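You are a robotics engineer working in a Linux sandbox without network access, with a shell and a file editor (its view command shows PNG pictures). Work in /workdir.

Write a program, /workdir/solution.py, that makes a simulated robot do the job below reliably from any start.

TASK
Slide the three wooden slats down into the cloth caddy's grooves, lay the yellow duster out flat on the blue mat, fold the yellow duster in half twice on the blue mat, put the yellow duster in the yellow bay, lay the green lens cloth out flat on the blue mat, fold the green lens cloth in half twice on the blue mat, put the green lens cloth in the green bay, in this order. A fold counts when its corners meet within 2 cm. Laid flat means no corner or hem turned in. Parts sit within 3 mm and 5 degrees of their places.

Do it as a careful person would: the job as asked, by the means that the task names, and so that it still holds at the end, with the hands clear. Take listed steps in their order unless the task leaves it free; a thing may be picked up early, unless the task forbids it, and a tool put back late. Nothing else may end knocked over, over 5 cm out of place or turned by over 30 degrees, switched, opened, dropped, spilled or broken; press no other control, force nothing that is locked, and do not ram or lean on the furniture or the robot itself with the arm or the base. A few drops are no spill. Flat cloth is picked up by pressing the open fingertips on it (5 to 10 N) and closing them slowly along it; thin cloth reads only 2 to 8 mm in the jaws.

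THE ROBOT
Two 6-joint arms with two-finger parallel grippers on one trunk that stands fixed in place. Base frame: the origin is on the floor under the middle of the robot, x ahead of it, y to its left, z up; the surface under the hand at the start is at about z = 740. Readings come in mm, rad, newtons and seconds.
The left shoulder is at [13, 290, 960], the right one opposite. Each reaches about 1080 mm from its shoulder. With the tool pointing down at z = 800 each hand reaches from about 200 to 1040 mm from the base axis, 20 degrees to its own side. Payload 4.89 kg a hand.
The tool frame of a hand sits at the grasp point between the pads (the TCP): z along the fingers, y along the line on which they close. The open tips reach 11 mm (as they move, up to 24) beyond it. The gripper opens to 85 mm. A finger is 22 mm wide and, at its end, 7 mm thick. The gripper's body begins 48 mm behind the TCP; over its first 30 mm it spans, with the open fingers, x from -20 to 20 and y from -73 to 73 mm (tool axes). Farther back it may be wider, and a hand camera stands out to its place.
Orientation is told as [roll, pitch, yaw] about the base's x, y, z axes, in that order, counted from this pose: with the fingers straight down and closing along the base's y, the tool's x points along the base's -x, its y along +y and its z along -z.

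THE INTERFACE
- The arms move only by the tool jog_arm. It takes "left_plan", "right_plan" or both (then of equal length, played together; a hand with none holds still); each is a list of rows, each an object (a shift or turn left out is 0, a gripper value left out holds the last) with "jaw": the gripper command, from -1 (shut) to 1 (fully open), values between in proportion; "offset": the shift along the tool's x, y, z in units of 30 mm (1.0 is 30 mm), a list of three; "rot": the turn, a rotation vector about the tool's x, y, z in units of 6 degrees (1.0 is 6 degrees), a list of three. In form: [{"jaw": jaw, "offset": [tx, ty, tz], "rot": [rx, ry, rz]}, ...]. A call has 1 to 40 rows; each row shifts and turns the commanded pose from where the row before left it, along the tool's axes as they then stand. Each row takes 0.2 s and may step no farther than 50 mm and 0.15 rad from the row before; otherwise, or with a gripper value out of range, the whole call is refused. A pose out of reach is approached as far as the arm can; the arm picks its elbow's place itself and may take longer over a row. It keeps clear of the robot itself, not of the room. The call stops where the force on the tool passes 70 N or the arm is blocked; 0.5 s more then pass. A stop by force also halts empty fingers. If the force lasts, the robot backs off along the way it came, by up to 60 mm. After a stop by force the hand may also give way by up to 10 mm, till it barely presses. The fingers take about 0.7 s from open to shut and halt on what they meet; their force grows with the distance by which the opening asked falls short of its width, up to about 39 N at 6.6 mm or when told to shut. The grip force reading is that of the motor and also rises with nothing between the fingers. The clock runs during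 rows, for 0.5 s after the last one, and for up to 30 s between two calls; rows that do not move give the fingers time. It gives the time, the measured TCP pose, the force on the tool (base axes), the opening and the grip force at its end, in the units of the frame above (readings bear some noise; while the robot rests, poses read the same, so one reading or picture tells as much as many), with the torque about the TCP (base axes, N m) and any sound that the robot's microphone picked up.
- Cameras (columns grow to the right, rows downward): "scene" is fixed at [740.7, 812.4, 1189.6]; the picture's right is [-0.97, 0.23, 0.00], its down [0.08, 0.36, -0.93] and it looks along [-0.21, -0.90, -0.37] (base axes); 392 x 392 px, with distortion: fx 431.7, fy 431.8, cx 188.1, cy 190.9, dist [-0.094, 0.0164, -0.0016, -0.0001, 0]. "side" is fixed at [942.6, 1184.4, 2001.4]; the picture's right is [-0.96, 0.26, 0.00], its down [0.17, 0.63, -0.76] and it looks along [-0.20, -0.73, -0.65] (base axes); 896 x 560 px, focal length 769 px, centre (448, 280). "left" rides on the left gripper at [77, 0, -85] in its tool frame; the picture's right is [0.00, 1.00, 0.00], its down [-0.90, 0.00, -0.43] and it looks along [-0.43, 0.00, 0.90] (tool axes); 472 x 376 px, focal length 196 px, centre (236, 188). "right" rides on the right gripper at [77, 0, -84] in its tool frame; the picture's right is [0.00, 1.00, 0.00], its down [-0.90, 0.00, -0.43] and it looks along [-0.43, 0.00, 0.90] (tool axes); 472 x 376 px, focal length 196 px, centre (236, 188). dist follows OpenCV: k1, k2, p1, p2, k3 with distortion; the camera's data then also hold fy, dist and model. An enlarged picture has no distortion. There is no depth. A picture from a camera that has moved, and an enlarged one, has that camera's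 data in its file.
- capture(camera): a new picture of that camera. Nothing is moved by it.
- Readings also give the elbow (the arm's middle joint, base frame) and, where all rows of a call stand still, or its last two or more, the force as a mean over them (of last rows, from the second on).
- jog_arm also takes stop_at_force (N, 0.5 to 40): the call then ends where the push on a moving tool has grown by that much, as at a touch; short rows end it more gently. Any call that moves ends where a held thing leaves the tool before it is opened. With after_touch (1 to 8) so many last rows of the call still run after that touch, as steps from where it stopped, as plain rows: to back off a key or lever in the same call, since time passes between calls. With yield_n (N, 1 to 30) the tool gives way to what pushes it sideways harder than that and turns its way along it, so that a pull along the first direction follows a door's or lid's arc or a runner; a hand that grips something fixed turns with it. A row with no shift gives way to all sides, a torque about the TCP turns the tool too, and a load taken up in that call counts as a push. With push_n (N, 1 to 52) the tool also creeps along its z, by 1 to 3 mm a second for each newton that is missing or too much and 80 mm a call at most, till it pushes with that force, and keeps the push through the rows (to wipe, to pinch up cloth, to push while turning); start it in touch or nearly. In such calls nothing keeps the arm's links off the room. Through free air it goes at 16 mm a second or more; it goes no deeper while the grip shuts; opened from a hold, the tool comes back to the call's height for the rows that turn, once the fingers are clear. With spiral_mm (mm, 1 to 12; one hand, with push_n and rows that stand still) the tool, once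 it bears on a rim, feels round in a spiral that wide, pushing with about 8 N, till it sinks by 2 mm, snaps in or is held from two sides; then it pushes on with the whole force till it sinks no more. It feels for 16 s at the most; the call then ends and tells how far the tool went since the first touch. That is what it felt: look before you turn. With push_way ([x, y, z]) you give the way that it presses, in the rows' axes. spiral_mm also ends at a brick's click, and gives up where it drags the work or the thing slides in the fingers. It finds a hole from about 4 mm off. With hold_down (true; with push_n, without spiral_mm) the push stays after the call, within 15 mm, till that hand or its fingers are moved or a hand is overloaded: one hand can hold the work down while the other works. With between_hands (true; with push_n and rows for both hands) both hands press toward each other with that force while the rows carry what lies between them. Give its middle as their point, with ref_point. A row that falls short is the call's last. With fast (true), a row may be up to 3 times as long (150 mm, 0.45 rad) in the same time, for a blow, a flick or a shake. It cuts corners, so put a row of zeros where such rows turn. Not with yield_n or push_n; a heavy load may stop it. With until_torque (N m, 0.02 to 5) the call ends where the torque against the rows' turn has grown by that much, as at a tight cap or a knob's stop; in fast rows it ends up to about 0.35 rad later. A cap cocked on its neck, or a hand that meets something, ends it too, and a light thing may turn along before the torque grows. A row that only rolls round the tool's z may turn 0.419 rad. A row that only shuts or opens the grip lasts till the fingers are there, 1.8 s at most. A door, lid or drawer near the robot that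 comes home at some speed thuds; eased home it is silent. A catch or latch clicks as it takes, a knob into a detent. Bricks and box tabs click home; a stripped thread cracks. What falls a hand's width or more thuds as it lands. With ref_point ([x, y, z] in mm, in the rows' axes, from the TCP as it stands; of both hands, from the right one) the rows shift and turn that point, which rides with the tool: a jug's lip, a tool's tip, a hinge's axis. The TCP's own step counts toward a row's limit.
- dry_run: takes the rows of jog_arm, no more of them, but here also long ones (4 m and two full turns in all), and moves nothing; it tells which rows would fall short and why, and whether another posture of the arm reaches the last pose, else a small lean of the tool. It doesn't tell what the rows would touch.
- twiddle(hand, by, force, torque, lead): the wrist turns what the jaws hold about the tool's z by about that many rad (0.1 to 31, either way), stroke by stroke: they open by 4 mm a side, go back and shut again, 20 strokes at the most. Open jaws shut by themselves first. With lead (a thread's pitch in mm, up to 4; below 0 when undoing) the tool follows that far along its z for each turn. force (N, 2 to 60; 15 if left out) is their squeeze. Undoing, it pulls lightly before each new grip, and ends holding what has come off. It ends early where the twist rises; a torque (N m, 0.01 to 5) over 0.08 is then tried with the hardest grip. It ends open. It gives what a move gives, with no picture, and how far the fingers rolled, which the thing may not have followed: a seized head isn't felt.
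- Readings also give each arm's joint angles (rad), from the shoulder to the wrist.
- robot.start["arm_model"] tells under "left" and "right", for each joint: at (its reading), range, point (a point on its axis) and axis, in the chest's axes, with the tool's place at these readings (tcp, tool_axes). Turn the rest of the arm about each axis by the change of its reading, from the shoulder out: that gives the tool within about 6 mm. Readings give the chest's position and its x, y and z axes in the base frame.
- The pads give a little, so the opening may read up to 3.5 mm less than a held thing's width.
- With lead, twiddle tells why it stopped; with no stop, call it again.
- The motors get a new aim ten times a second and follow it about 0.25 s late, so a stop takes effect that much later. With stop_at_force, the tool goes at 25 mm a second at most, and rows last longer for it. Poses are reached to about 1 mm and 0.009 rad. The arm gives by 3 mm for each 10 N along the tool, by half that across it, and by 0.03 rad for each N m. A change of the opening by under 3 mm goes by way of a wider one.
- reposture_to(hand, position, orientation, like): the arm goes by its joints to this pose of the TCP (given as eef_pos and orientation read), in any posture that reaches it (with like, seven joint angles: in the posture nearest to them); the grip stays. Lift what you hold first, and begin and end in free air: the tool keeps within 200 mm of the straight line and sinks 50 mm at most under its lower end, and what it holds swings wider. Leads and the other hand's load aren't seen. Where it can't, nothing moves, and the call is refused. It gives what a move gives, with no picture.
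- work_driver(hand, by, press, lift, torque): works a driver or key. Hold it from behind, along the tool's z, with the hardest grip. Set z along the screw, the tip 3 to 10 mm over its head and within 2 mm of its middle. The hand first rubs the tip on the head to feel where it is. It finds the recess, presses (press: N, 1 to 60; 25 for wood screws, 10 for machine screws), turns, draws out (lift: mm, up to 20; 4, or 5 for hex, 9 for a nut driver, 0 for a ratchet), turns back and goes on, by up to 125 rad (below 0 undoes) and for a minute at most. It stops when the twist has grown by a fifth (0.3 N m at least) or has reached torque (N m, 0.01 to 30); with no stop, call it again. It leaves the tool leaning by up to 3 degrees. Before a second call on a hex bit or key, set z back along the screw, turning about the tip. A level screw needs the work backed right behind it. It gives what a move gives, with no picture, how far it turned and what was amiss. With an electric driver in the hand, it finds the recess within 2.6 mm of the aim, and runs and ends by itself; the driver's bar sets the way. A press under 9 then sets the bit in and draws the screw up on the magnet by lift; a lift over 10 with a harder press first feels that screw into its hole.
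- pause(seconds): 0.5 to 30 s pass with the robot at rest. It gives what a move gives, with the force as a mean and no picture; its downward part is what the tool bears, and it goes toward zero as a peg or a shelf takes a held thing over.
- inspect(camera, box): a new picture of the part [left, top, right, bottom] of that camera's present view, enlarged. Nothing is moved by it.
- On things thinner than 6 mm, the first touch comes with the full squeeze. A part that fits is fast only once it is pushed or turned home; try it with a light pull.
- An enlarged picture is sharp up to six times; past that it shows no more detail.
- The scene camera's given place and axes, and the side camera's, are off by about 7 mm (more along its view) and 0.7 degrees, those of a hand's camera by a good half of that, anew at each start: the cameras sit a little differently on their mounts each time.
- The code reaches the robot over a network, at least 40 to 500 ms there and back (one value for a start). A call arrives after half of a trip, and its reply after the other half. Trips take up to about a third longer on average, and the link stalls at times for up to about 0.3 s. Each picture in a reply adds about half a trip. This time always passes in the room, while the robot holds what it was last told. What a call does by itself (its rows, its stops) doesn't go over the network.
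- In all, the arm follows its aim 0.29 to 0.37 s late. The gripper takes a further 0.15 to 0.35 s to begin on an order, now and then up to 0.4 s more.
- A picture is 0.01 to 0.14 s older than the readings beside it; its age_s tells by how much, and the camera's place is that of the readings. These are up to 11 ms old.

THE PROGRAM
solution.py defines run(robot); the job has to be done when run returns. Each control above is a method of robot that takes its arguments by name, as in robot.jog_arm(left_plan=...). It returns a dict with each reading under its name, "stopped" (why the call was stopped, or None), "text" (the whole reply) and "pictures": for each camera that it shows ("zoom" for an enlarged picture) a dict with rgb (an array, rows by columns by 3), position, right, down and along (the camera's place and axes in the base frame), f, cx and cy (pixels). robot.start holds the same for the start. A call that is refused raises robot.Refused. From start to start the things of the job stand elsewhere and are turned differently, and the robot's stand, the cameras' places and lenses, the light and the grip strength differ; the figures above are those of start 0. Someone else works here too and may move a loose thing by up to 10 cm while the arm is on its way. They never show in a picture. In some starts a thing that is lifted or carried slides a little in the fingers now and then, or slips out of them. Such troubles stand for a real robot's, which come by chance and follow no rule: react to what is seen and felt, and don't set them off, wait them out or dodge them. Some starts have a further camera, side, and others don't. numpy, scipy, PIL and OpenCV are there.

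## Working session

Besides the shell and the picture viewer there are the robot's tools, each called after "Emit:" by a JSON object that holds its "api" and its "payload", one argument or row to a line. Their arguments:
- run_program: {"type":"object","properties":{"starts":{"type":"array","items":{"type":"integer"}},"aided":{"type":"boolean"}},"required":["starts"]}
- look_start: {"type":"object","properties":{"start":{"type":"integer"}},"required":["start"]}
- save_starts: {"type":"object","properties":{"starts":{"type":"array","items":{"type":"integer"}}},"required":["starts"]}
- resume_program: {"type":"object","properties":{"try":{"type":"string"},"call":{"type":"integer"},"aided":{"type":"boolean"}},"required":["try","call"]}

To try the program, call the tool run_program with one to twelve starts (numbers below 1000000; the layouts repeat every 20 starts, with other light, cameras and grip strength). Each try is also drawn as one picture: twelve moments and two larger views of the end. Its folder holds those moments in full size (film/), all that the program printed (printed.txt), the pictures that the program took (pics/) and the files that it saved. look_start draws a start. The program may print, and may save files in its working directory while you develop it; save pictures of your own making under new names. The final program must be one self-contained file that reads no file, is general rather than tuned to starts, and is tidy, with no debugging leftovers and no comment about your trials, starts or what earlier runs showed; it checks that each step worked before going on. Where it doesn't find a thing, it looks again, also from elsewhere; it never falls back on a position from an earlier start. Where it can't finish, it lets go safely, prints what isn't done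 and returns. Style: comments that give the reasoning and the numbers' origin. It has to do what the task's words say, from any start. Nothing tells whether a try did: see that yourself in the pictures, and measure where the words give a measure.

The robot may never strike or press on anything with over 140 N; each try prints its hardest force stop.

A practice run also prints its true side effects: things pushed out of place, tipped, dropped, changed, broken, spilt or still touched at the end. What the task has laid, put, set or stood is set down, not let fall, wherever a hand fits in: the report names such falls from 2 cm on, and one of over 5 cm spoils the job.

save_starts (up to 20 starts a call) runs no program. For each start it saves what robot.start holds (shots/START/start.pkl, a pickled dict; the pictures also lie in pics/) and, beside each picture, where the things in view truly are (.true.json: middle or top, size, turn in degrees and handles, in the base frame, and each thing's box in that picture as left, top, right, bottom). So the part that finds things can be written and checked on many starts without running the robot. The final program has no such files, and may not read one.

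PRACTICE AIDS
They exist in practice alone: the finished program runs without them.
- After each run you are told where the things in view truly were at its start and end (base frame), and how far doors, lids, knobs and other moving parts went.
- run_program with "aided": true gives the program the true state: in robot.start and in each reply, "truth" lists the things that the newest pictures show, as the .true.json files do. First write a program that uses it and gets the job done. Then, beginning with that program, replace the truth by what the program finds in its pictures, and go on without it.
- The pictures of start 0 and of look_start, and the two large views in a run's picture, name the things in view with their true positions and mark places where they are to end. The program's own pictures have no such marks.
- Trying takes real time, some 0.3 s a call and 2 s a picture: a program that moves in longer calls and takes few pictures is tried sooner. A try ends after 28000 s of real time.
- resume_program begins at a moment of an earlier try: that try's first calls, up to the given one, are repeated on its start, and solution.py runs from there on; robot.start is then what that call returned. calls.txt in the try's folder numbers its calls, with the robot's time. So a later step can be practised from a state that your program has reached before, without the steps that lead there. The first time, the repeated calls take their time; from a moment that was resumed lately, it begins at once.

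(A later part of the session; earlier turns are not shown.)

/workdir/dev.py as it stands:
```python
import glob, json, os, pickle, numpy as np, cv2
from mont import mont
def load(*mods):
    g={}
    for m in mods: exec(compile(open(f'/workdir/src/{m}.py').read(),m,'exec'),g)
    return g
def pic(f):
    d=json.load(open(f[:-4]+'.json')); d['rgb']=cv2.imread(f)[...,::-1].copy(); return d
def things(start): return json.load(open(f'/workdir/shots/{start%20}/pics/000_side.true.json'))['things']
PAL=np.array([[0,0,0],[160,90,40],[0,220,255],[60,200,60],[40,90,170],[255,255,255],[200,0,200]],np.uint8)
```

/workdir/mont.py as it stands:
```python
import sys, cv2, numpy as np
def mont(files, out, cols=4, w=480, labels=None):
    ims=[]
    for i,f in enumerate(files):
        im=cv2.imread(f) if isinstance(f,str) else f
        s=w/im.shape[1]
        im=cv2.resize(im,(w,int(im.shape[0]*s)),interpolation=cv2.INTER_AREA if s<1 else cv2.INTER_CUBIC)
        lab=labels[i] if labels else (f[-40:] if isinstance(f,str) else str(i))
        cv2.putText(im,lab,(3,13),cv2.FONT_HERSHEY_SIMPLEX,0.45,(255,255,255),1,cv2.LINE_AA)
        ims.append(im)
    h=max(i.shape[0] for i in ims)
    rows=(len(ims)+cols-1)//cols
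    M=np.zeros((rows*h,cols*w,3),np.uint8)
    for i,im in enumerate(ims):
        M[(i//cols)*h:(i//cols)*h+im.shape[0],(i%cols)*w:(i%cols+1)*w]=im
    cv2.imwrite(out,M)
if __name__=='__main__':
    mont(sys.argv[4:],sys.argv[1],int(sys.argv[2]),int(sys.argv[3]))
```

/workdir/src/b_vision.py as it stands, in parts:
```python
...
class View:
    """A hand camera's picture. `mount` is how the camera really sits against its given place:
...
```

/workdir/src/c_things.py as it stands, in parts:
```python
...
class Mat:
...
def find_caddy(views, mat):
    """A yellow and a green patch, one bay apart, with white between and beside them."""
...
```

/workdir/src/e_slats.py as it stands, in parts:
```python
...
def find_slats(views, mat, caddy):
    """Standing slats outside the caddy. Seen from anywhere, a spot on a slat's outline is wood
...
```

```bash
cd /workdir; for s in 0 1 17 10; do ls runs/007_start$s/pics/*zoom.png | sed -n '2p;3p;6p'; done > /tmp/l; python3 mont.py v/a.png 6 300 $(cat /tmp/l)
cat > t3.py <<'E'
from dev import *
g=load('a_base','b_vision','c_things','d_arms','e_slats'); globals().update(g)
np.set_printoptions(precision=2,suppress=True,linewidth=200)
fs=sorted(f for f in glob.glob(f'runs/007_start10/pics/*.png') if 'side' not in f and '/000' not in f)[:4]
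print(fs)
V=[View(pic(f),np.r_[5,-2.2,.3,0,0,0] if 'left' in f else np.r_[-.2,2.1,7.2,0,0,0],True) for f in fs]
mat=Mat(V); c=find_caddy(V,mat); print(vars(mat))
for q in find_slats(V,mat,c): print(q.middle,np.degrees(q.angle),q.covered)
E
python3 t3.py
```

```text
['runs/007_start10/pics/002_left.png', 'runs/007_start10/pics/003_right.png', 'runs/007_start10/pics/006_left.png', 'runs/007_start10/pics/007_right.png']
{'middle': array([521.93,  51.89]), 'long': 1300.138671875, 'wide': 538.8428344726562, 'along': array([-0.,  1.]), 'across': array([1., 0.])}
[503.46  85.97 786.  ] 147.0 0.0003057718276977539
[599.46 -79.03 786.  ] 0.0 0.009078145027160645
[323.46 121.97 786.  ] 66.0 0.14239758253097534
```

View /workdir/v/a.png

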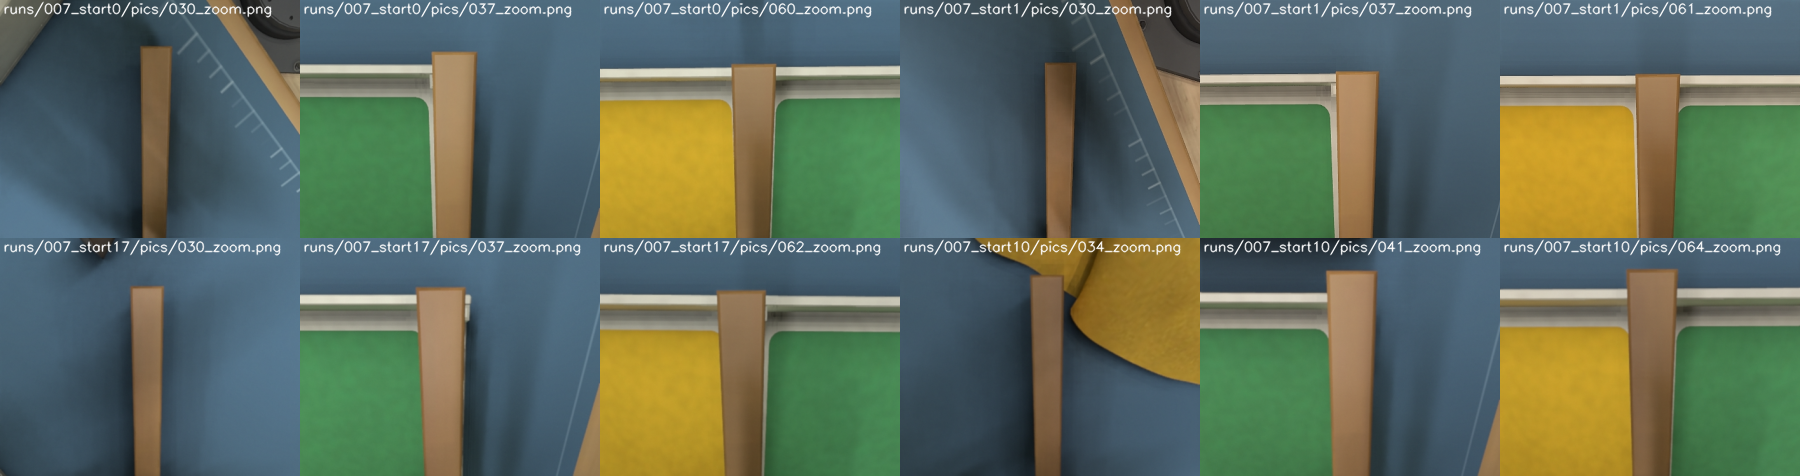

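```bash
cd /workdir; ls; wc -l src/*; cat src/a_base.py src/b_vision.py
```

```text
dev.py
mont.py
pics
runs
shots
solution.py
src
start0
stats.py
t1.py
t2.py
t3.py
t4.py
v
  186 src/a_base.py
  167 src/b_vision.py
  115 src/c_things.py
  124 src/d_arms.py
  231 src/e_slats.py
   28 src/exp1.py
   24 src/exp2.py
    6 src/exp3.py
   84 src/f_site.py
   30 src/z_trace.py
  995 total
import math

import cv2
import numpy as np
from scipy import ndimage, optimize
from scipy.spatial.transform import Rotation

HANDS = ("left", "right")
DOWN = np.diag([-1.0, 1.0, -1.0])   # tool axes at orientation [0, 0, 0]
UP = np.array([0.0, 0.0, 1.0])
ROW_S = 0.2                         # a row's duration
FULL_OPEN = 85.0


class Trouble(Exception):
    """A step that can't be finished; the message says what is wrong."""


def unit(v):
    v = np.asarray(v, float)
    return v / max(np.linalg.norm(v), 1e-9)


def norm(v):
    return float(np.linalg.norm(v))


def at(xy, z):
    return np.array([xy[0], xy[1], z], float)


def heading(v):
    return math.atan2(v[1], v[0])


def way(angle):
    return np.array([math.cos(angle), math.sin(angle)])


def left_of(v):
    return np.array([-v[1], v[0]])


def wrap(angle, period=2 * math.pi):
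    return (angle + period / 2) % period - period / 2


def turn(rotvec):
    return Rotation.from_rotvec(rotvec).as_matrix()


def rotvec_between(a, b):
    """The turn from axes a to axes b, in a's own axes."""
    return Rotation.from_matrix(a.T @ b).as_rotvec()


def tool_axes(yaw=0.0, lean=(0.0, 0.0)):
    """Fingers down, turned by yaw; the wrist then leans over toward `lean`
    (a level vector whose length is the angle)."""
    return turn([-lean[1], lean[0], 0.0]) @ turn([0.0, 0.0, yaw]) @ DOWN


def tip_length(opening):
    """How far the fingertips reach beyond the TCP: they swing on an arc, from
    11 mm when open to 24 mm when shut (the robot's description)."""
    return 24.0 - 13.0 * (opening / FULL_OPEN) ** 2.2


class Pose:
    def __init__(self, p, axes):
        self.p = np.array(p, float)
        self.axes = np.array(axes, float)

    def moved(self, shift):
        return Pose(self.p + shift, self.axes)

    def raised(self, dz):
        return self.moved(UP * dz)

    def at_height(self, z):
        return Pose(at(self.p, z), self.axes)

    def toward(self, other, s):
        return Pose(self.p + s * (other.p - self.p),
                    self.axes @ turn(s * rotvec_between(self.axes, other.axes)))


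class Rig:
    """The robot behind absolute poses: keeps the commanded pose of each hand
    and turns paths into rows."""

    def __init__(self, robot):
        self.robot = robot
        self.reading = robot.start
        self.aim = {h: self.measured(h) for h in HANDS}
        self.gap = {h: FULL_OPEN for h in HANDS}
        self.mount = {h: np.zeros(6) for h in HANDS}
        self.balance = {h: np.ones(3) for h in HANDS}

    def measured(self, hand):
        r = self.reading
        return Pose(r[hand + "_eef_pos"],
                    Rotation.from_euler("xyz", r[hand + "_orientation"]).as_matrix() @ DOWN)

    def opening(self, hand):
        return self.reading[hand + "_opening"]

    def force(self, hand):
        r = self.reading
        return np.array(r.get(hand + "_mean force", r[hand + "_wrist_force"]), float)

    def play(self, poses, gaps=None, **options):
        """Runs through one pose (and jaw gap) per row and hand. Returns why it stopped, or None."""
        gaps = gaps or {}
        count = max(len(v) for v in list(poses.values()) + list(gaps.values()))
        for first in range(0, count, 40):
            plans = {}
            for hand in set(poses) | set(gaps):
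                rows = []
                for i in range(first, min(first + 40, count)):
                    row, now = {}, self.aim[hand]
                    if hand in poses:
                        nxt = poses[hand][min(i, len(poses[hand]) - 1)]
                        row["offset"] = (now.axes.T @ (nxt.p - now.p) / 30.0).tolist()
                        row["rot"] = (rotvec_between(now.axes, nxt.axes) / math.radians(6)).tolist()
                        self.aim[hand] = nxt
                    if hand in gaps:
                        self.gap[hand] = gaps[hand][min(i, len(gaps[hand]) - 1)]
                        row["jaw"] = float(np.clip(2 * self.gap[hand] / FULL_OPEN - 1, -1, 1))
                    rows.append(row)
                plans[hand + "_plan"] = rows
            self.reading = self.robot.jog_arm(**plans, **options)
            trace(self, plans, options)
            stopped = self.reading["stopped"]
            if stopped or "push_n" in options or "yield_n" in options:
                for name in plans:
                    hand = name[:-len("_plan")]
                    self.aim[hand] = self.measured(hand)
            if stopped:
                return stopped
        return None

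    def move(self, goals, speed=200.0, gaps=None, still=0, **options):
        """Each hand in `goals` goes through its list of poses, the hands keeping in step.
        The last rows slow down, since the arm misses its aim in proportion to its speed."""
        paths = {h: [self.aim[h]] + (list(g) if isinstance(g, (list, tuple)) else [g])
                 for h, g in goals.items()}
        legs = len(next(iter(paths.values()))) - 1
        step = min(speed * ROW_S, 48.0)
        cost = [max(max(norm(p[i + 1].p - p[i].p) / step,
                        norm(rotvec_between(p[i].axes, p[i + 1].axes)) / 0.145, 1e-6)
                    for p in paths.values()) for i in range(legs)]
        marks = np.concatenate([[0.0], np.cumsum(cost)])
        total = marks[-1]
        ease = [0.4, 0.15] if step > 12 else []
        steps = np.array([1.0] * max(1, math.ceil(total - sum(ease))) + ease)
        along = np.interp(np.cumsum(steps) / steps.sum() * total, marks, np.arange(legs + 1))
        poses = {}
        for hand, p in paths.items():
            legs_at = np.minimum(along.astype(int), legs - 1)
            poses[hand] = [p[k].toward(p[k + 1], s - k) for k, s in zip(legs_at, along)]
            poses[hand] += [p[-1]] * still
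        return self.play(poses, {h: [g] for h, g in (gaps or {}).items()}, **options)

    def jaws(self, gaps):
        return self.play({}, {h: [g] for h, g in gaps.items()})

    def settle(self, goals, within=1.0, tries=3):
        """Takes out what the hands are off by, in free air."""
        for _ in range(tries):
            off = [h for h, g in goals.items()
                   if norm(self.measured(h).p - g.p) > within
                   or norm(rotvec_between(self.measured(h).axes, g.axes)) > 0.005 * within]
            if not off:
                return
            for h in off:
                self.aim[h] = self.measured(h)
            self.move({h: goals[h] for h in off}, speed=40)

    def look(self, hand, box=None):
        """A picture of that hand's camera: the whole of it, or the part `box` enlarged."""
        if box is None:
            picture = self.robot.capture(camera=hand)["pictures"][hand]
        else:
            picture = self.robot.inspect(camera=hand, box=[int(round(b)) for b in box])["pictures"]["zoom"]
        return View(picture, self.mount[hand], box is None, self.balance[hand])


# ---------------------------------------------------------------- seeing

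FREE_ROWS = 204                     # above this row a hand's picture never shows its fingers
MIDDLE_BOX = (108, 0, 364, FREE_ROWS)   # that band's middle, in the picture's own proportions
UNSEEN, MAT, YELLOW, GREEN, WOOD, WHITE, OTHER = range(7)


def chroma(rgb):
    """log(R/G) and log(B/G): a shadow hardly changes them."""
    rgb = np.asarray(rgb, np.float32) + 3.0
    return np.log(rgb[..., 0] / rgb[..., 1]), np.log(rgb[..., 2] / rgb[..., 1])


def colour_classes(rgb):
    """Limits lie halfway between the clusters of (log R/G, log B/G), which a colour cast
    shifts by about 0.1: mat (-0.3, 0.15), yellow (0.23, -1.0 to -1.6), green (-0.55, -0.5),
    wood (0.35, -0.4), white (0.05, -0.13)."""
    u, v = chroma(rgb)
    label = np.full(u.shape, OTHER, np.uint8)
    label[(np.abs(u - 0.02) < 0.14) & (v < 0.03) & (v > -0.45) & (rgb.max(axis=-1) > 60)] = WHITE
    label[(u < -0.06) & (v - u > 0.12) & (v > -0.2)] = MAT
    label[(u > 0.16) & (u < 0.7) & (v < -0.15) & (v < -0.55 * u)] = WOOD
    label[(u > -0.1) & (v < -0.4) & (v < -0.2 - 2.1 * u)] = YELLOW
    label[(u < -0.22) & (v < -0.2)] = GREEN
    return label


class View:
    """A hand camera's picture. `mount` is how the camera really sits against its given place:
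    a shift (mm) and a turn (rad) in the camera's own axes."""

    def __init__(self, picture, mount, whole, balance=(1, 1, 1)):
        rgb = picture["rgb"][:FREE_ROWS] if whole else picture["rgb"]
        self.rgb = cv2.GaussianBlur(rgb.astype(np.float32), (0, 0), 0.6) * np.float32(balance)
        self.f, self.cx, self.cy = picture["f"], picture["cx"], picture["cy"]
        self.given_place = np.array(picture["position"], float)
        axes = np.array([picture["right"], picture["down"], picture["along"]], float).T
        self.given_axes = Rotation.from_matrix(axes).as_matrix()
        self.remount(mount)

    def remount(self, mount):
        self.place = self.given_place + self.given_axes @ mount[:3]
        self.axes = self.given_axes @ turn(mount[3:])

    def project(self, points):
        """Array indices (column, row); a pixel's middle is half a pixel past its index."""
        local = (np.asarray(points, float) - self.place) @ self.axes
        depth = np.maximum(local[..., 2], 1e-3)
        return np.stack([self.cx - 0.5 + self.f * local[..., 0] / depth,
                         self.cy - 0.5 + self.f * local[..., 1] / depth], axis=-1)

    def rays(self, pixels):
        pixels = np.asarray(pixels, float)
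        local = np.stack([(pixels[..., 0] + 0.5 - self.cx) / self.f,
                          (pixels[..., 1] + 0.5 - self.cy) / self.f,
                          np.ones(pixels.shape[:-1])], axis=-1)
        return local @ self.axes.T

    def on_level(self, pixels, z):
        rays = self.rays(pixels)
        return self.place + rays * ((z - self.place[2]) / rays[..., 2])[..., None]

    def sample(self, pixels):
        """Colours at a 2-D array of pixels, and which of them lie in the picture."""
        pixels = np.asarray(pixels, np.float32)
        h, w = self.rgb.shape[:2]
        inside = ((pixels[..., 0] >= 0.5) & (pixels[..., 0] <= w - 1.5)
                  & (pixels[..., 1] >= 0.5) & (pixels[..., 1] <= h - 1.5))
        return cv2.remap(self.rgb, pixels[..., 0], pixels[..., 1], cv2.INTER_LINEAR), inside

    def classes_at(self, points):
        rgb, inside = self.sample(self.project(points))
        return np.where(inside, colour_classes(rgb), UNSEEN).astype(np.uint8)

    def crossings(self, points, outward, reach, inner, outer):
        """Looks along `outward` through each point (3-D) for the one change from colour class
        `inner` to one of `outer`. Returns the points' indices and the changes' pixels."""
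        steps = np.linspace(-reach, reach, 41)
        pixels = self.project(points[:, None] + steps[None, :, None] * outward[:, None])
        rgb, inside = self.sample(pixels)
        label = colour_classes(rgb)
        found, where = [], []
        for i in np.flatnonzero(inside.all(axis=1)):
            run = np.flatnonzero(label[i] == inner)
            if len(run) < 4 or run[-1] > 36 or len(run) < 0.8 * (run[-1] - run[0]):
                continue
            # The edge is where the colour is halfway between those 2.5 px to either side.
            span = int(np.clip(round(2.5 / max(norm(pixels[i, 1] - pixels[i, 0]), 1e-6)), 2, 14))
            lo, hi = max(run[-1] - span, run[0]), min(run[-1] + span + 1, 40)
            if label[i, hi] not in outer:
                continue
            light = rgb[i, lo:hi + 1] ** 2.2 - rgb[i, lo] ** 2.2    # blur mixes light, not grey levels
            share = light @ light[-1] / (light[-1] @ light[-1] + 1e-6)
            k = int(np.argmax(share >= 0.5))
            if k == 0:
                continue
            s = (0.5 - share[k - 1]) / (share[k] - share[k - 1])
            found.append(i)
            where.append(pixels[i, lo + k - 1] + s * (pixels[i, lo + k] - pixels[i, lo + k - 1]))
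        return np.array(found, int), np.array(where, float).reshape(-1, 2)


class Grid:
    """A level patch of the table as an image: rows run along x, columns along y."""

    def __init__(self, low, high, cell):
        self.low, self.cell = np.array(low, float), float(cell)
        self.shape = tuple(np.ceil((np.array(high) - self.low) / cell).astype(int))

    @classmethod
    def around(cls, middle, half, cell):
        return cls(np.array(middle[:2]) - half, np.array(middle[:2]) + half, cell)

    def points(self, z):
        i, j = np.indices(self.shape)
        return np.stack([self.low[0] + i * self.cell, self.low[1] + j * self.cell,
                         np.full(self.shape, float(z))], axis=-1)

    def xy(self, index):
        return self.low + np.asarray(index, float) * self.cell

    def index(self, xy):
        return (np.asarray(xy, float) - self.low) / self.cell

    def value(self, image, xy):
        i = np.rint(self.index(xy)).astype(int)
        return image[np.clip(i[..., 0], 0, self.shape[0] - 1), np.clip(i[..., 1], 0, self.shape[1] - 1)]

    def classes(self, views, z):
        """Each cell's colour class at height z, from the view that looks down on it most steeply."""
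        points = self.points(z)
        label = np.zeros(self.shape, np.uint8)
        best = np.full(self.shape, np.inf)
        for view in views:
            seen = view.classes_at(points)
            slant = np.hypot(*(points[..., :2] - view.place[:2]).transpose(2, 0, 1)) / (view.place[2] - z)
            better = (seen != UNSEEN) & (slant < best)
            label[better], best[better] = seen[better], slant[better]
        return label

    def blobs(self, mask, least):
        """The mask's connected parts of at least `least` mm^2, largest first."""
        parts, count = ndimage.label(mask)
        areas = ndimage.sum(mask, parts, np.arange(1, count + 1)) * self.cell ** 2
        return [parts == k + 1 for k in np.argsort(-areas) if areas[k] >= least]

    def box(self, mask):
        """The smallest rectangle round a mask: middle, long side, short side, the long side's heading."""
        (x, y), (a, b), degrees = cv2.minAreaRect(self.xy(np.argwhere(mask)).astype(np.float32))
        angle = math.radians(degrees) + (0 if a >= b else math.pi / 2)
        return np.array([x, y]), max(a, b) + self.cell, min(a, b) + self.cell, wrap(angle, math.pi)


def opened(mask, cells):
    return cv2.morphologyEx(mask.astype(np.uint8), cv2.MORPH_OPEN,
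                            cv2.getStructuringElement(cv2.MORPH_ELLIPSE, (cells, cells))) > 0


def closed(mask, cells):
    return cv2.morphologyEx(mask.astype(np.uint8), cv2.MORPH_CLOSE,
                            cv2.getStructuringElement(cv2.MORPH_ELLIPSE, (cells, cells))) > 0


def grown(mask, cells):
    return ndimage.distance_transform_edt(~mask) <= cells
```

```bash
cd /workdir; cat src/c_things.py src/d_arms.py
```

```text
# ---------------------------------------------------------------- mat, caddy and slats

TABLE_Z = 740.0                     # from the robot's description
# The caddy and the slats, as measured on the things themselves (mm).
CADDY_LONG, CADDY_WIDE, CADDY_HIGH, CADDY_FLOOR = 398.0, 188.0, 40.0, 4.0
BAY_PITCH, LINER = 188.0, 160.0     # groove to groove; side of a bay's coloured liner
SLAT_LONG, SLAT_THICK, SLAT_HIGH = 179.0, 12.0, 46.0
FLOOR_Z = TABLE_Z + CADDY_FLOOR
WHOLE_TABLE = Grid((100, -800), (1100, 900), 3.0)


class Mat:
    def __init__(self, views):
        grid = WHOLE_TABLE
        parts = grid.blobs(opened(grid.classes(views, TABLE_Z) == MAT, 3), 30000)
        if not parts:
            raise Trouble("the blue mat isn't in sight")
        self.middle, self.long, self.wide, angle = grid.box(np.any(parts, axis=0))
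        self.along = way(angle) * np.sign(way(angle)[1])    # toward the robot's left
        self.across = -left_of(self.along)                  # away from the robot

    def room(self, xy):
        """How far points lie inside the mat's edge."""
        d = np.asarray(xy)[..., :2] - self.middle
        return np.minimum(self.long / 2 - np.abs(d @ self.along), self.wide / 2 - np.abs(d @ self.across))


class Caddy:
    def __init__(self, middle, angle):
        self.middle, self.angle = np.array(middle, float), float(angle)
        self.along = way(angle)                 # from the yellow bay to the green one
        self.across = left_of(self.along)

    def bay(self, colour):
        return self.middle + self.along * BAY_PITCH / 2 * (1 if colour == GREEN else -1)

    def groove(self, k):
        """The middle of the pair of grooves k = -1, 0 or 1."""
        return self.middle + self.along * BAY_PITCH * k

    def distance(self, xy):
        """How far points lie outside the caddy (below 0 inside)."""
        d = np.asarray(xy)[..., :2] - self.middle
        return np.maximum(np.abs(d @ self.along) - CADDY_LONG / 2, np.abs(d @ self.across) - CADDY_WIDE / 2)


def find_caddy(views, mat):
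    """A yellow and a green patch, one bay apart, with white between and beside them."""
    grid = WHOLE_TABLE
    label = grid.classes(views, FLOOR_Z)
    on_mat = mat.room(grid.points(0)) > -40
    patches = {c: [grid.box(b)[0] for b in grid.blobs(opened((label == c) & on_mat, 5), 0.4 * LINER ** 2)]
               for c in (YELLOW, GREEN)}
    for yellow in patches[YELLOW]:
        for green in patches[GREEN]:
            if abs(norm(green - yellow) - BAY_PITCH) < 25:
                return Caddy((yellow + green) / 2, heading(green - yellow))
    return None


def liner_edges(caddy, view, reach, colours):
    """Pixels on the liners' straight edges, each with its edge's outward normal and distance
    in the caddy's own axes."""
    axes = np.array([caddy.along, caddy.across])
    pixels, lines = [], []
    for colour in colours:
        centre = axes @ (caddy.bay(colour) - caddy.middle)
        for normal in np.array([(1, 0), (-1, 0), (0, 1), (0, -1)], float):
            local = centre + normal * LINER / 2 + np.outer(np.linspace(-62, 62, 17), left_of(normal))
            points = np.c_[caddy.middle + local @ axes, np.full(len(local), FLOOR_Z)]
            # A wall or a slat hides the edge next to it from a camera that is beyond it.
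            toward = view.place - points
            rise = (toward[:, :2] @ (normal @ axes)) / toward[:, 2] * (CADDY_HIGH + 6)
            points = points[rise < 4.0]
            if len(points):
                outward = np.tile(at(normal @ axes, 0), (len(points), 1))
                _, found = view.crossings(points, outward, reach, colour, (WHITE, WOOD, OTHER))
                pixels.extend(found)
                lines.extend([(*normal, centre @ normal + LINER / 2)] * len(found))
    return np.array(pixels).reshape(-1, 2), np.array(lines).reshape(-1, 3)


def fit_caddy(caddy, views, mount, free_caddy=True, free_mount=False, colours=(YELLOW, GREEN)):
    """Fits the caddy's place, or the camera's seat on its mount, or both, to the liners' edges.
    Returns the caddy, the mount and the edges' scatter in mm (inf if too few were seen)."""
    free = np.array([free_caddy] * 3 + [free_mount] * 6)
    scale = np.array([1, 1, 0.01, 1, 1, 1, 0.004, 0.004, 0.004])
    state = np.r_[caddy.middle, caddy.angle, mount]

    def apply(values):
        state[free] = values * scale[free]
        for view in views:
            view.remount(state[3:])
        return Caddy(state[:2], state[2])

    def misfit(values, edges):
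        now = apply(values)
        axes = np.array([now.along, now.across])
        off = [np.sum((view.on_level(pixels, FLOOR_Z)[:, :2] - now.middle) @ axes.T * lines[:, :2], axis=1)
               - lines[:, 2] for view, (pixels, lines) in zip(views, edges)]
        # The mount is off by some 4 mm and 0.4 degrees: a weak pull toward the given one.
        return np.concatenate(off + [0.3 * state[3:] / np.array([4, 4, 4, 0.007, 0.007, 0.007])])

    for reach in (18.0, 8.0, 5.0):
        caddy = apply(state[free] / scale[free])
        edges = [liner_edges(caddy, view, reach, colours) for view in views]
        lines = np.concatenate([e[1] for e in edges])
        if len(lines) < 24 or np.abs(lines[:, :2]).sum(axis=0).min() < 6:
            return caddy, state[3:].copy(), math.inf
        result = optimize.least_squares(misfit, state[free] / scale[free], args=(edges,),
                                        loss="cauchy", f_scale=reach / 14)
        caddy = apply(result.x)
    return caddy, state[3:].copy(), 1.48 * float(np.median(np.abs(result.fun[:-6])))


# ---------------------------------------------------------------- the arms in the room

# Link sizes in mm, from robot.start["arm_model"]; the two arms are mirror images.
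ARM_FOOT = {"left": np.array([60.0, 420.0, 960.0]), "right": np.array([60.0, -420.0, 960.0])}
SIDE = {"left": 1.0, "right": -1.0}
UPPER_ARM, FOREARM, WRIST_ASIDE, WRIST_OUT, WRIST_TO_TCP = 425.0, 392.0, 134.0, 100.0, 242.0
ROLL_LIMIT = 2.85                   # the last joint ends at 2.97 rad
SAFE_Z = 900.0                      # a hand at this height passes over all that is on the table


def other(hand):
    return "right" if hand == "left" else "left"


class Posture:
    """Where an arm's links are when its tool has a given pose (elbow up)."""

    def __init__(self, hand, pose):
        foot, z = ARM_FOOT[hand], pose.axes[:, 2]
        wrist = pose.p - WRIST_TO_TCP * z
        d = (wrist - foot)[:2]
        self.heading = heading(d) + SIDE[hand] * math.asin(min(WRIST_ASIDE / max(norm(d), 1.0), 1.0))
        ahead = at(way(self.heading), 0)
        left = at(left_of(ahead), 0)
        outward = SIDE[hand] * left
        link = unit(np.cross(z, left))
        knuckle = wrist - WRIST_OUT * link + (WRIST_ASIDE - 7) * outward
        forward, height = (knuckle - foot) @ ahead, knuckle[2] - foot[2]
        span = math.hypot(forward, height)
        bend = math.acos(np.clip((span ** 2 + UPPER_ARM ** 2 - FOREARM ** 2) / (2 * span * UPPER_ARM), -1, 1))
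        rise = math.atan2(height, forward) + bend
        elbow = foot + UPPER_ARM * (math.cos(rise) * ahead + math.sin(rise) * UP)
        self.roll = math.atan2(np.cross(link, pose.axes[:, 0]) @ z, -link @ pose.axes[:, 0])
        # Nearly stretched the arm follows badly; folded up, the hand meets the upper arm.
        self.spare = min(UPPER_ARM + FOREARM - 12 - span, forward - 110)
        camera = pose.p + pose.axes @ np.array([85.0, 0.0, -100.0])
        fingers = 45 * pose.axes[:, 1]
        self.capsules = [(foot - 138 * outward, elbow - 138 * outward, 62), (elbow - 150 * outward, elbow + 10 * outward, 62),
                         (elbow, knuckle, 48), (knuckle + 15 * outward, wrist - WRIST_OUT * link, 48),
                         (wrist - (WRIST_OUT + 15) * link, wrist, 46), (wrist - 20 * z, pose.p - 95 * z, 46),
                         (camera, pose.p + pose.axes @ np.array([-45.0, 0.0, -130.0]), 30),
                         (pose.p - 65 * z - fingers, pose.p - 65 * z + fingers, 24), (pose.p - 60 * z, pose.p + 15 * z, 16)]

    def balls(self):
        s = np.linspace(0, 1, 9)[:, None]
        return (np.concatenate([a + s * (b - a) for a, b, _ in self.capsules]),
                np.repeat([r for _, _, r in self.capsules], len(s)))

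    def gap_to(self, second):
        (p, r), (q, s) = self.balls(), second.balls()
        return float(np.min(np.linalg.norm(p[:, None] - q[None], axis=2) - r[:, None] - s[None]))


class Arms(Rig):
    """Free moves that keep off the wall, the other arm and the wrist's end stop."""

    def __init__(self, robot):
        super().__init__(robot)
        self.mat = None

    def wall_gap(self, posture):
        """A wall rises some 35 mm beyond the mat's right end: the arms stay over the mat."""
        if self.mat is None:
            return math.inf
        points, radii = posture.balls()
        return float(np.min((points[:, :2] - self.mat.middle) @ self.mat.along - radii)) + self.mat.long / 2 + 10

    def can(self, hand, *poses):
        postures = [Posture(hand, pose) for pose in poses]
        return all(p.spare > 0 and abs(p.roll) < ROLL_LIMIT and self.wall_gap(p) > 0 for p in postures)

    def rest_pose(self, hand):
        return Pose((430, 480, 1080) if hand == "left" else (430, -310, 1080), tool_axes())

    def route(self, hand, goal, over):
        """Up to the height `over`, across and down, rolling the way that the wrist allows."""
        start = self.aim[hand]
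        first = start.at_height(max(start.p[2], over))
        last = goal.at_height(max(goal.p[2], over))
        swing = rotvec_between(first.axes, last.axes)
        if abs(Posture(hand, last).roll - Posture(hand, first).roll) > 2.0 or norm(swing) > 2.0:
            middle = first.toward(last, 0.5)
            mean_roll = (Posture(hand, first).roll + Posture(hand, last).roll) / 2
            middle.axes = middle.axes @ turn([0, 0, Posture(hand, middle).roll - mean_roll])
        else:
            middle = first.toward(last, 0.5)
        return [first, middle, last, goal]

    def route_gap(self, routes):
        paths = {h: [self.aim[h]] + routes.get(h, [self.aim[h]] * 4) for h in HANDS}
        return min(Posture("left", paths["left"][i].toward(paths["left"][i + 1], s))
                   .gap_to(Posture("right", paths["right"][i].toward(paths["right"][i + 1], s)))
                   for i in range(4) for s in (0.33, 0.67, 1.0))

    def travel(self, goals, over=SAFE_Z, gaps=None, speed=240.0, still=0):
        """Takes hands through free air. A hand that has no goal and is in the way makes room."""
        goals = dict(goals)
        routes = {h: self.route(h, g, over) for h, g in goals.items()}
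        if len(goals) == 1 and self.route_gap(routes) < 25:
            idle = other(next(iter(goals)))
            routes[idle] = self.route(idle, self.rest_pose(idle), SAFE_Z)
            if self.route_gap(routes) < 25:
                self.move({idle: routes.pop(idle)}, speed=speed)
        stopped = self.move(routes, speed=speed, gaps=gaps, still=still)
        if stopped:
            raise Trouble("a free move was stopped: " + stopped)

    def view_pose(self, hand, target, height, yaws=(0.0,)):
        """A pose from which the point `target` is in the middle of the band that the fingers
        leave free. That middle lies 6 degrees ahead of the tool's z; the camera sits 77 mm
        behind the TCP and 85 mm above it. Far targets are looked at aslant."""
        for slant in (0.0, 0.15, 0.3, 0.45, 0.6):
            for yaw in yaws:
                for toward in (unit(ARM_FOOT[hand][:2] - target[:2]), -unit(ARM_FOOT[hand][:2] - target[:2]),
                               np.array([0.0, -SIDE[hand]])):
                    axes = tool_axes(yaw, slant * toward)
                    ray = axes @ np.array([-0.105, 0.0, 1.0])
                    camera = target + ray * height / ray[2]
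                    pose = Pose(camera - axes @ np.array([77.0, 0.0, -85.0]), axes)
                    if self.can(hand, pose):
                        return pose
        return None
```

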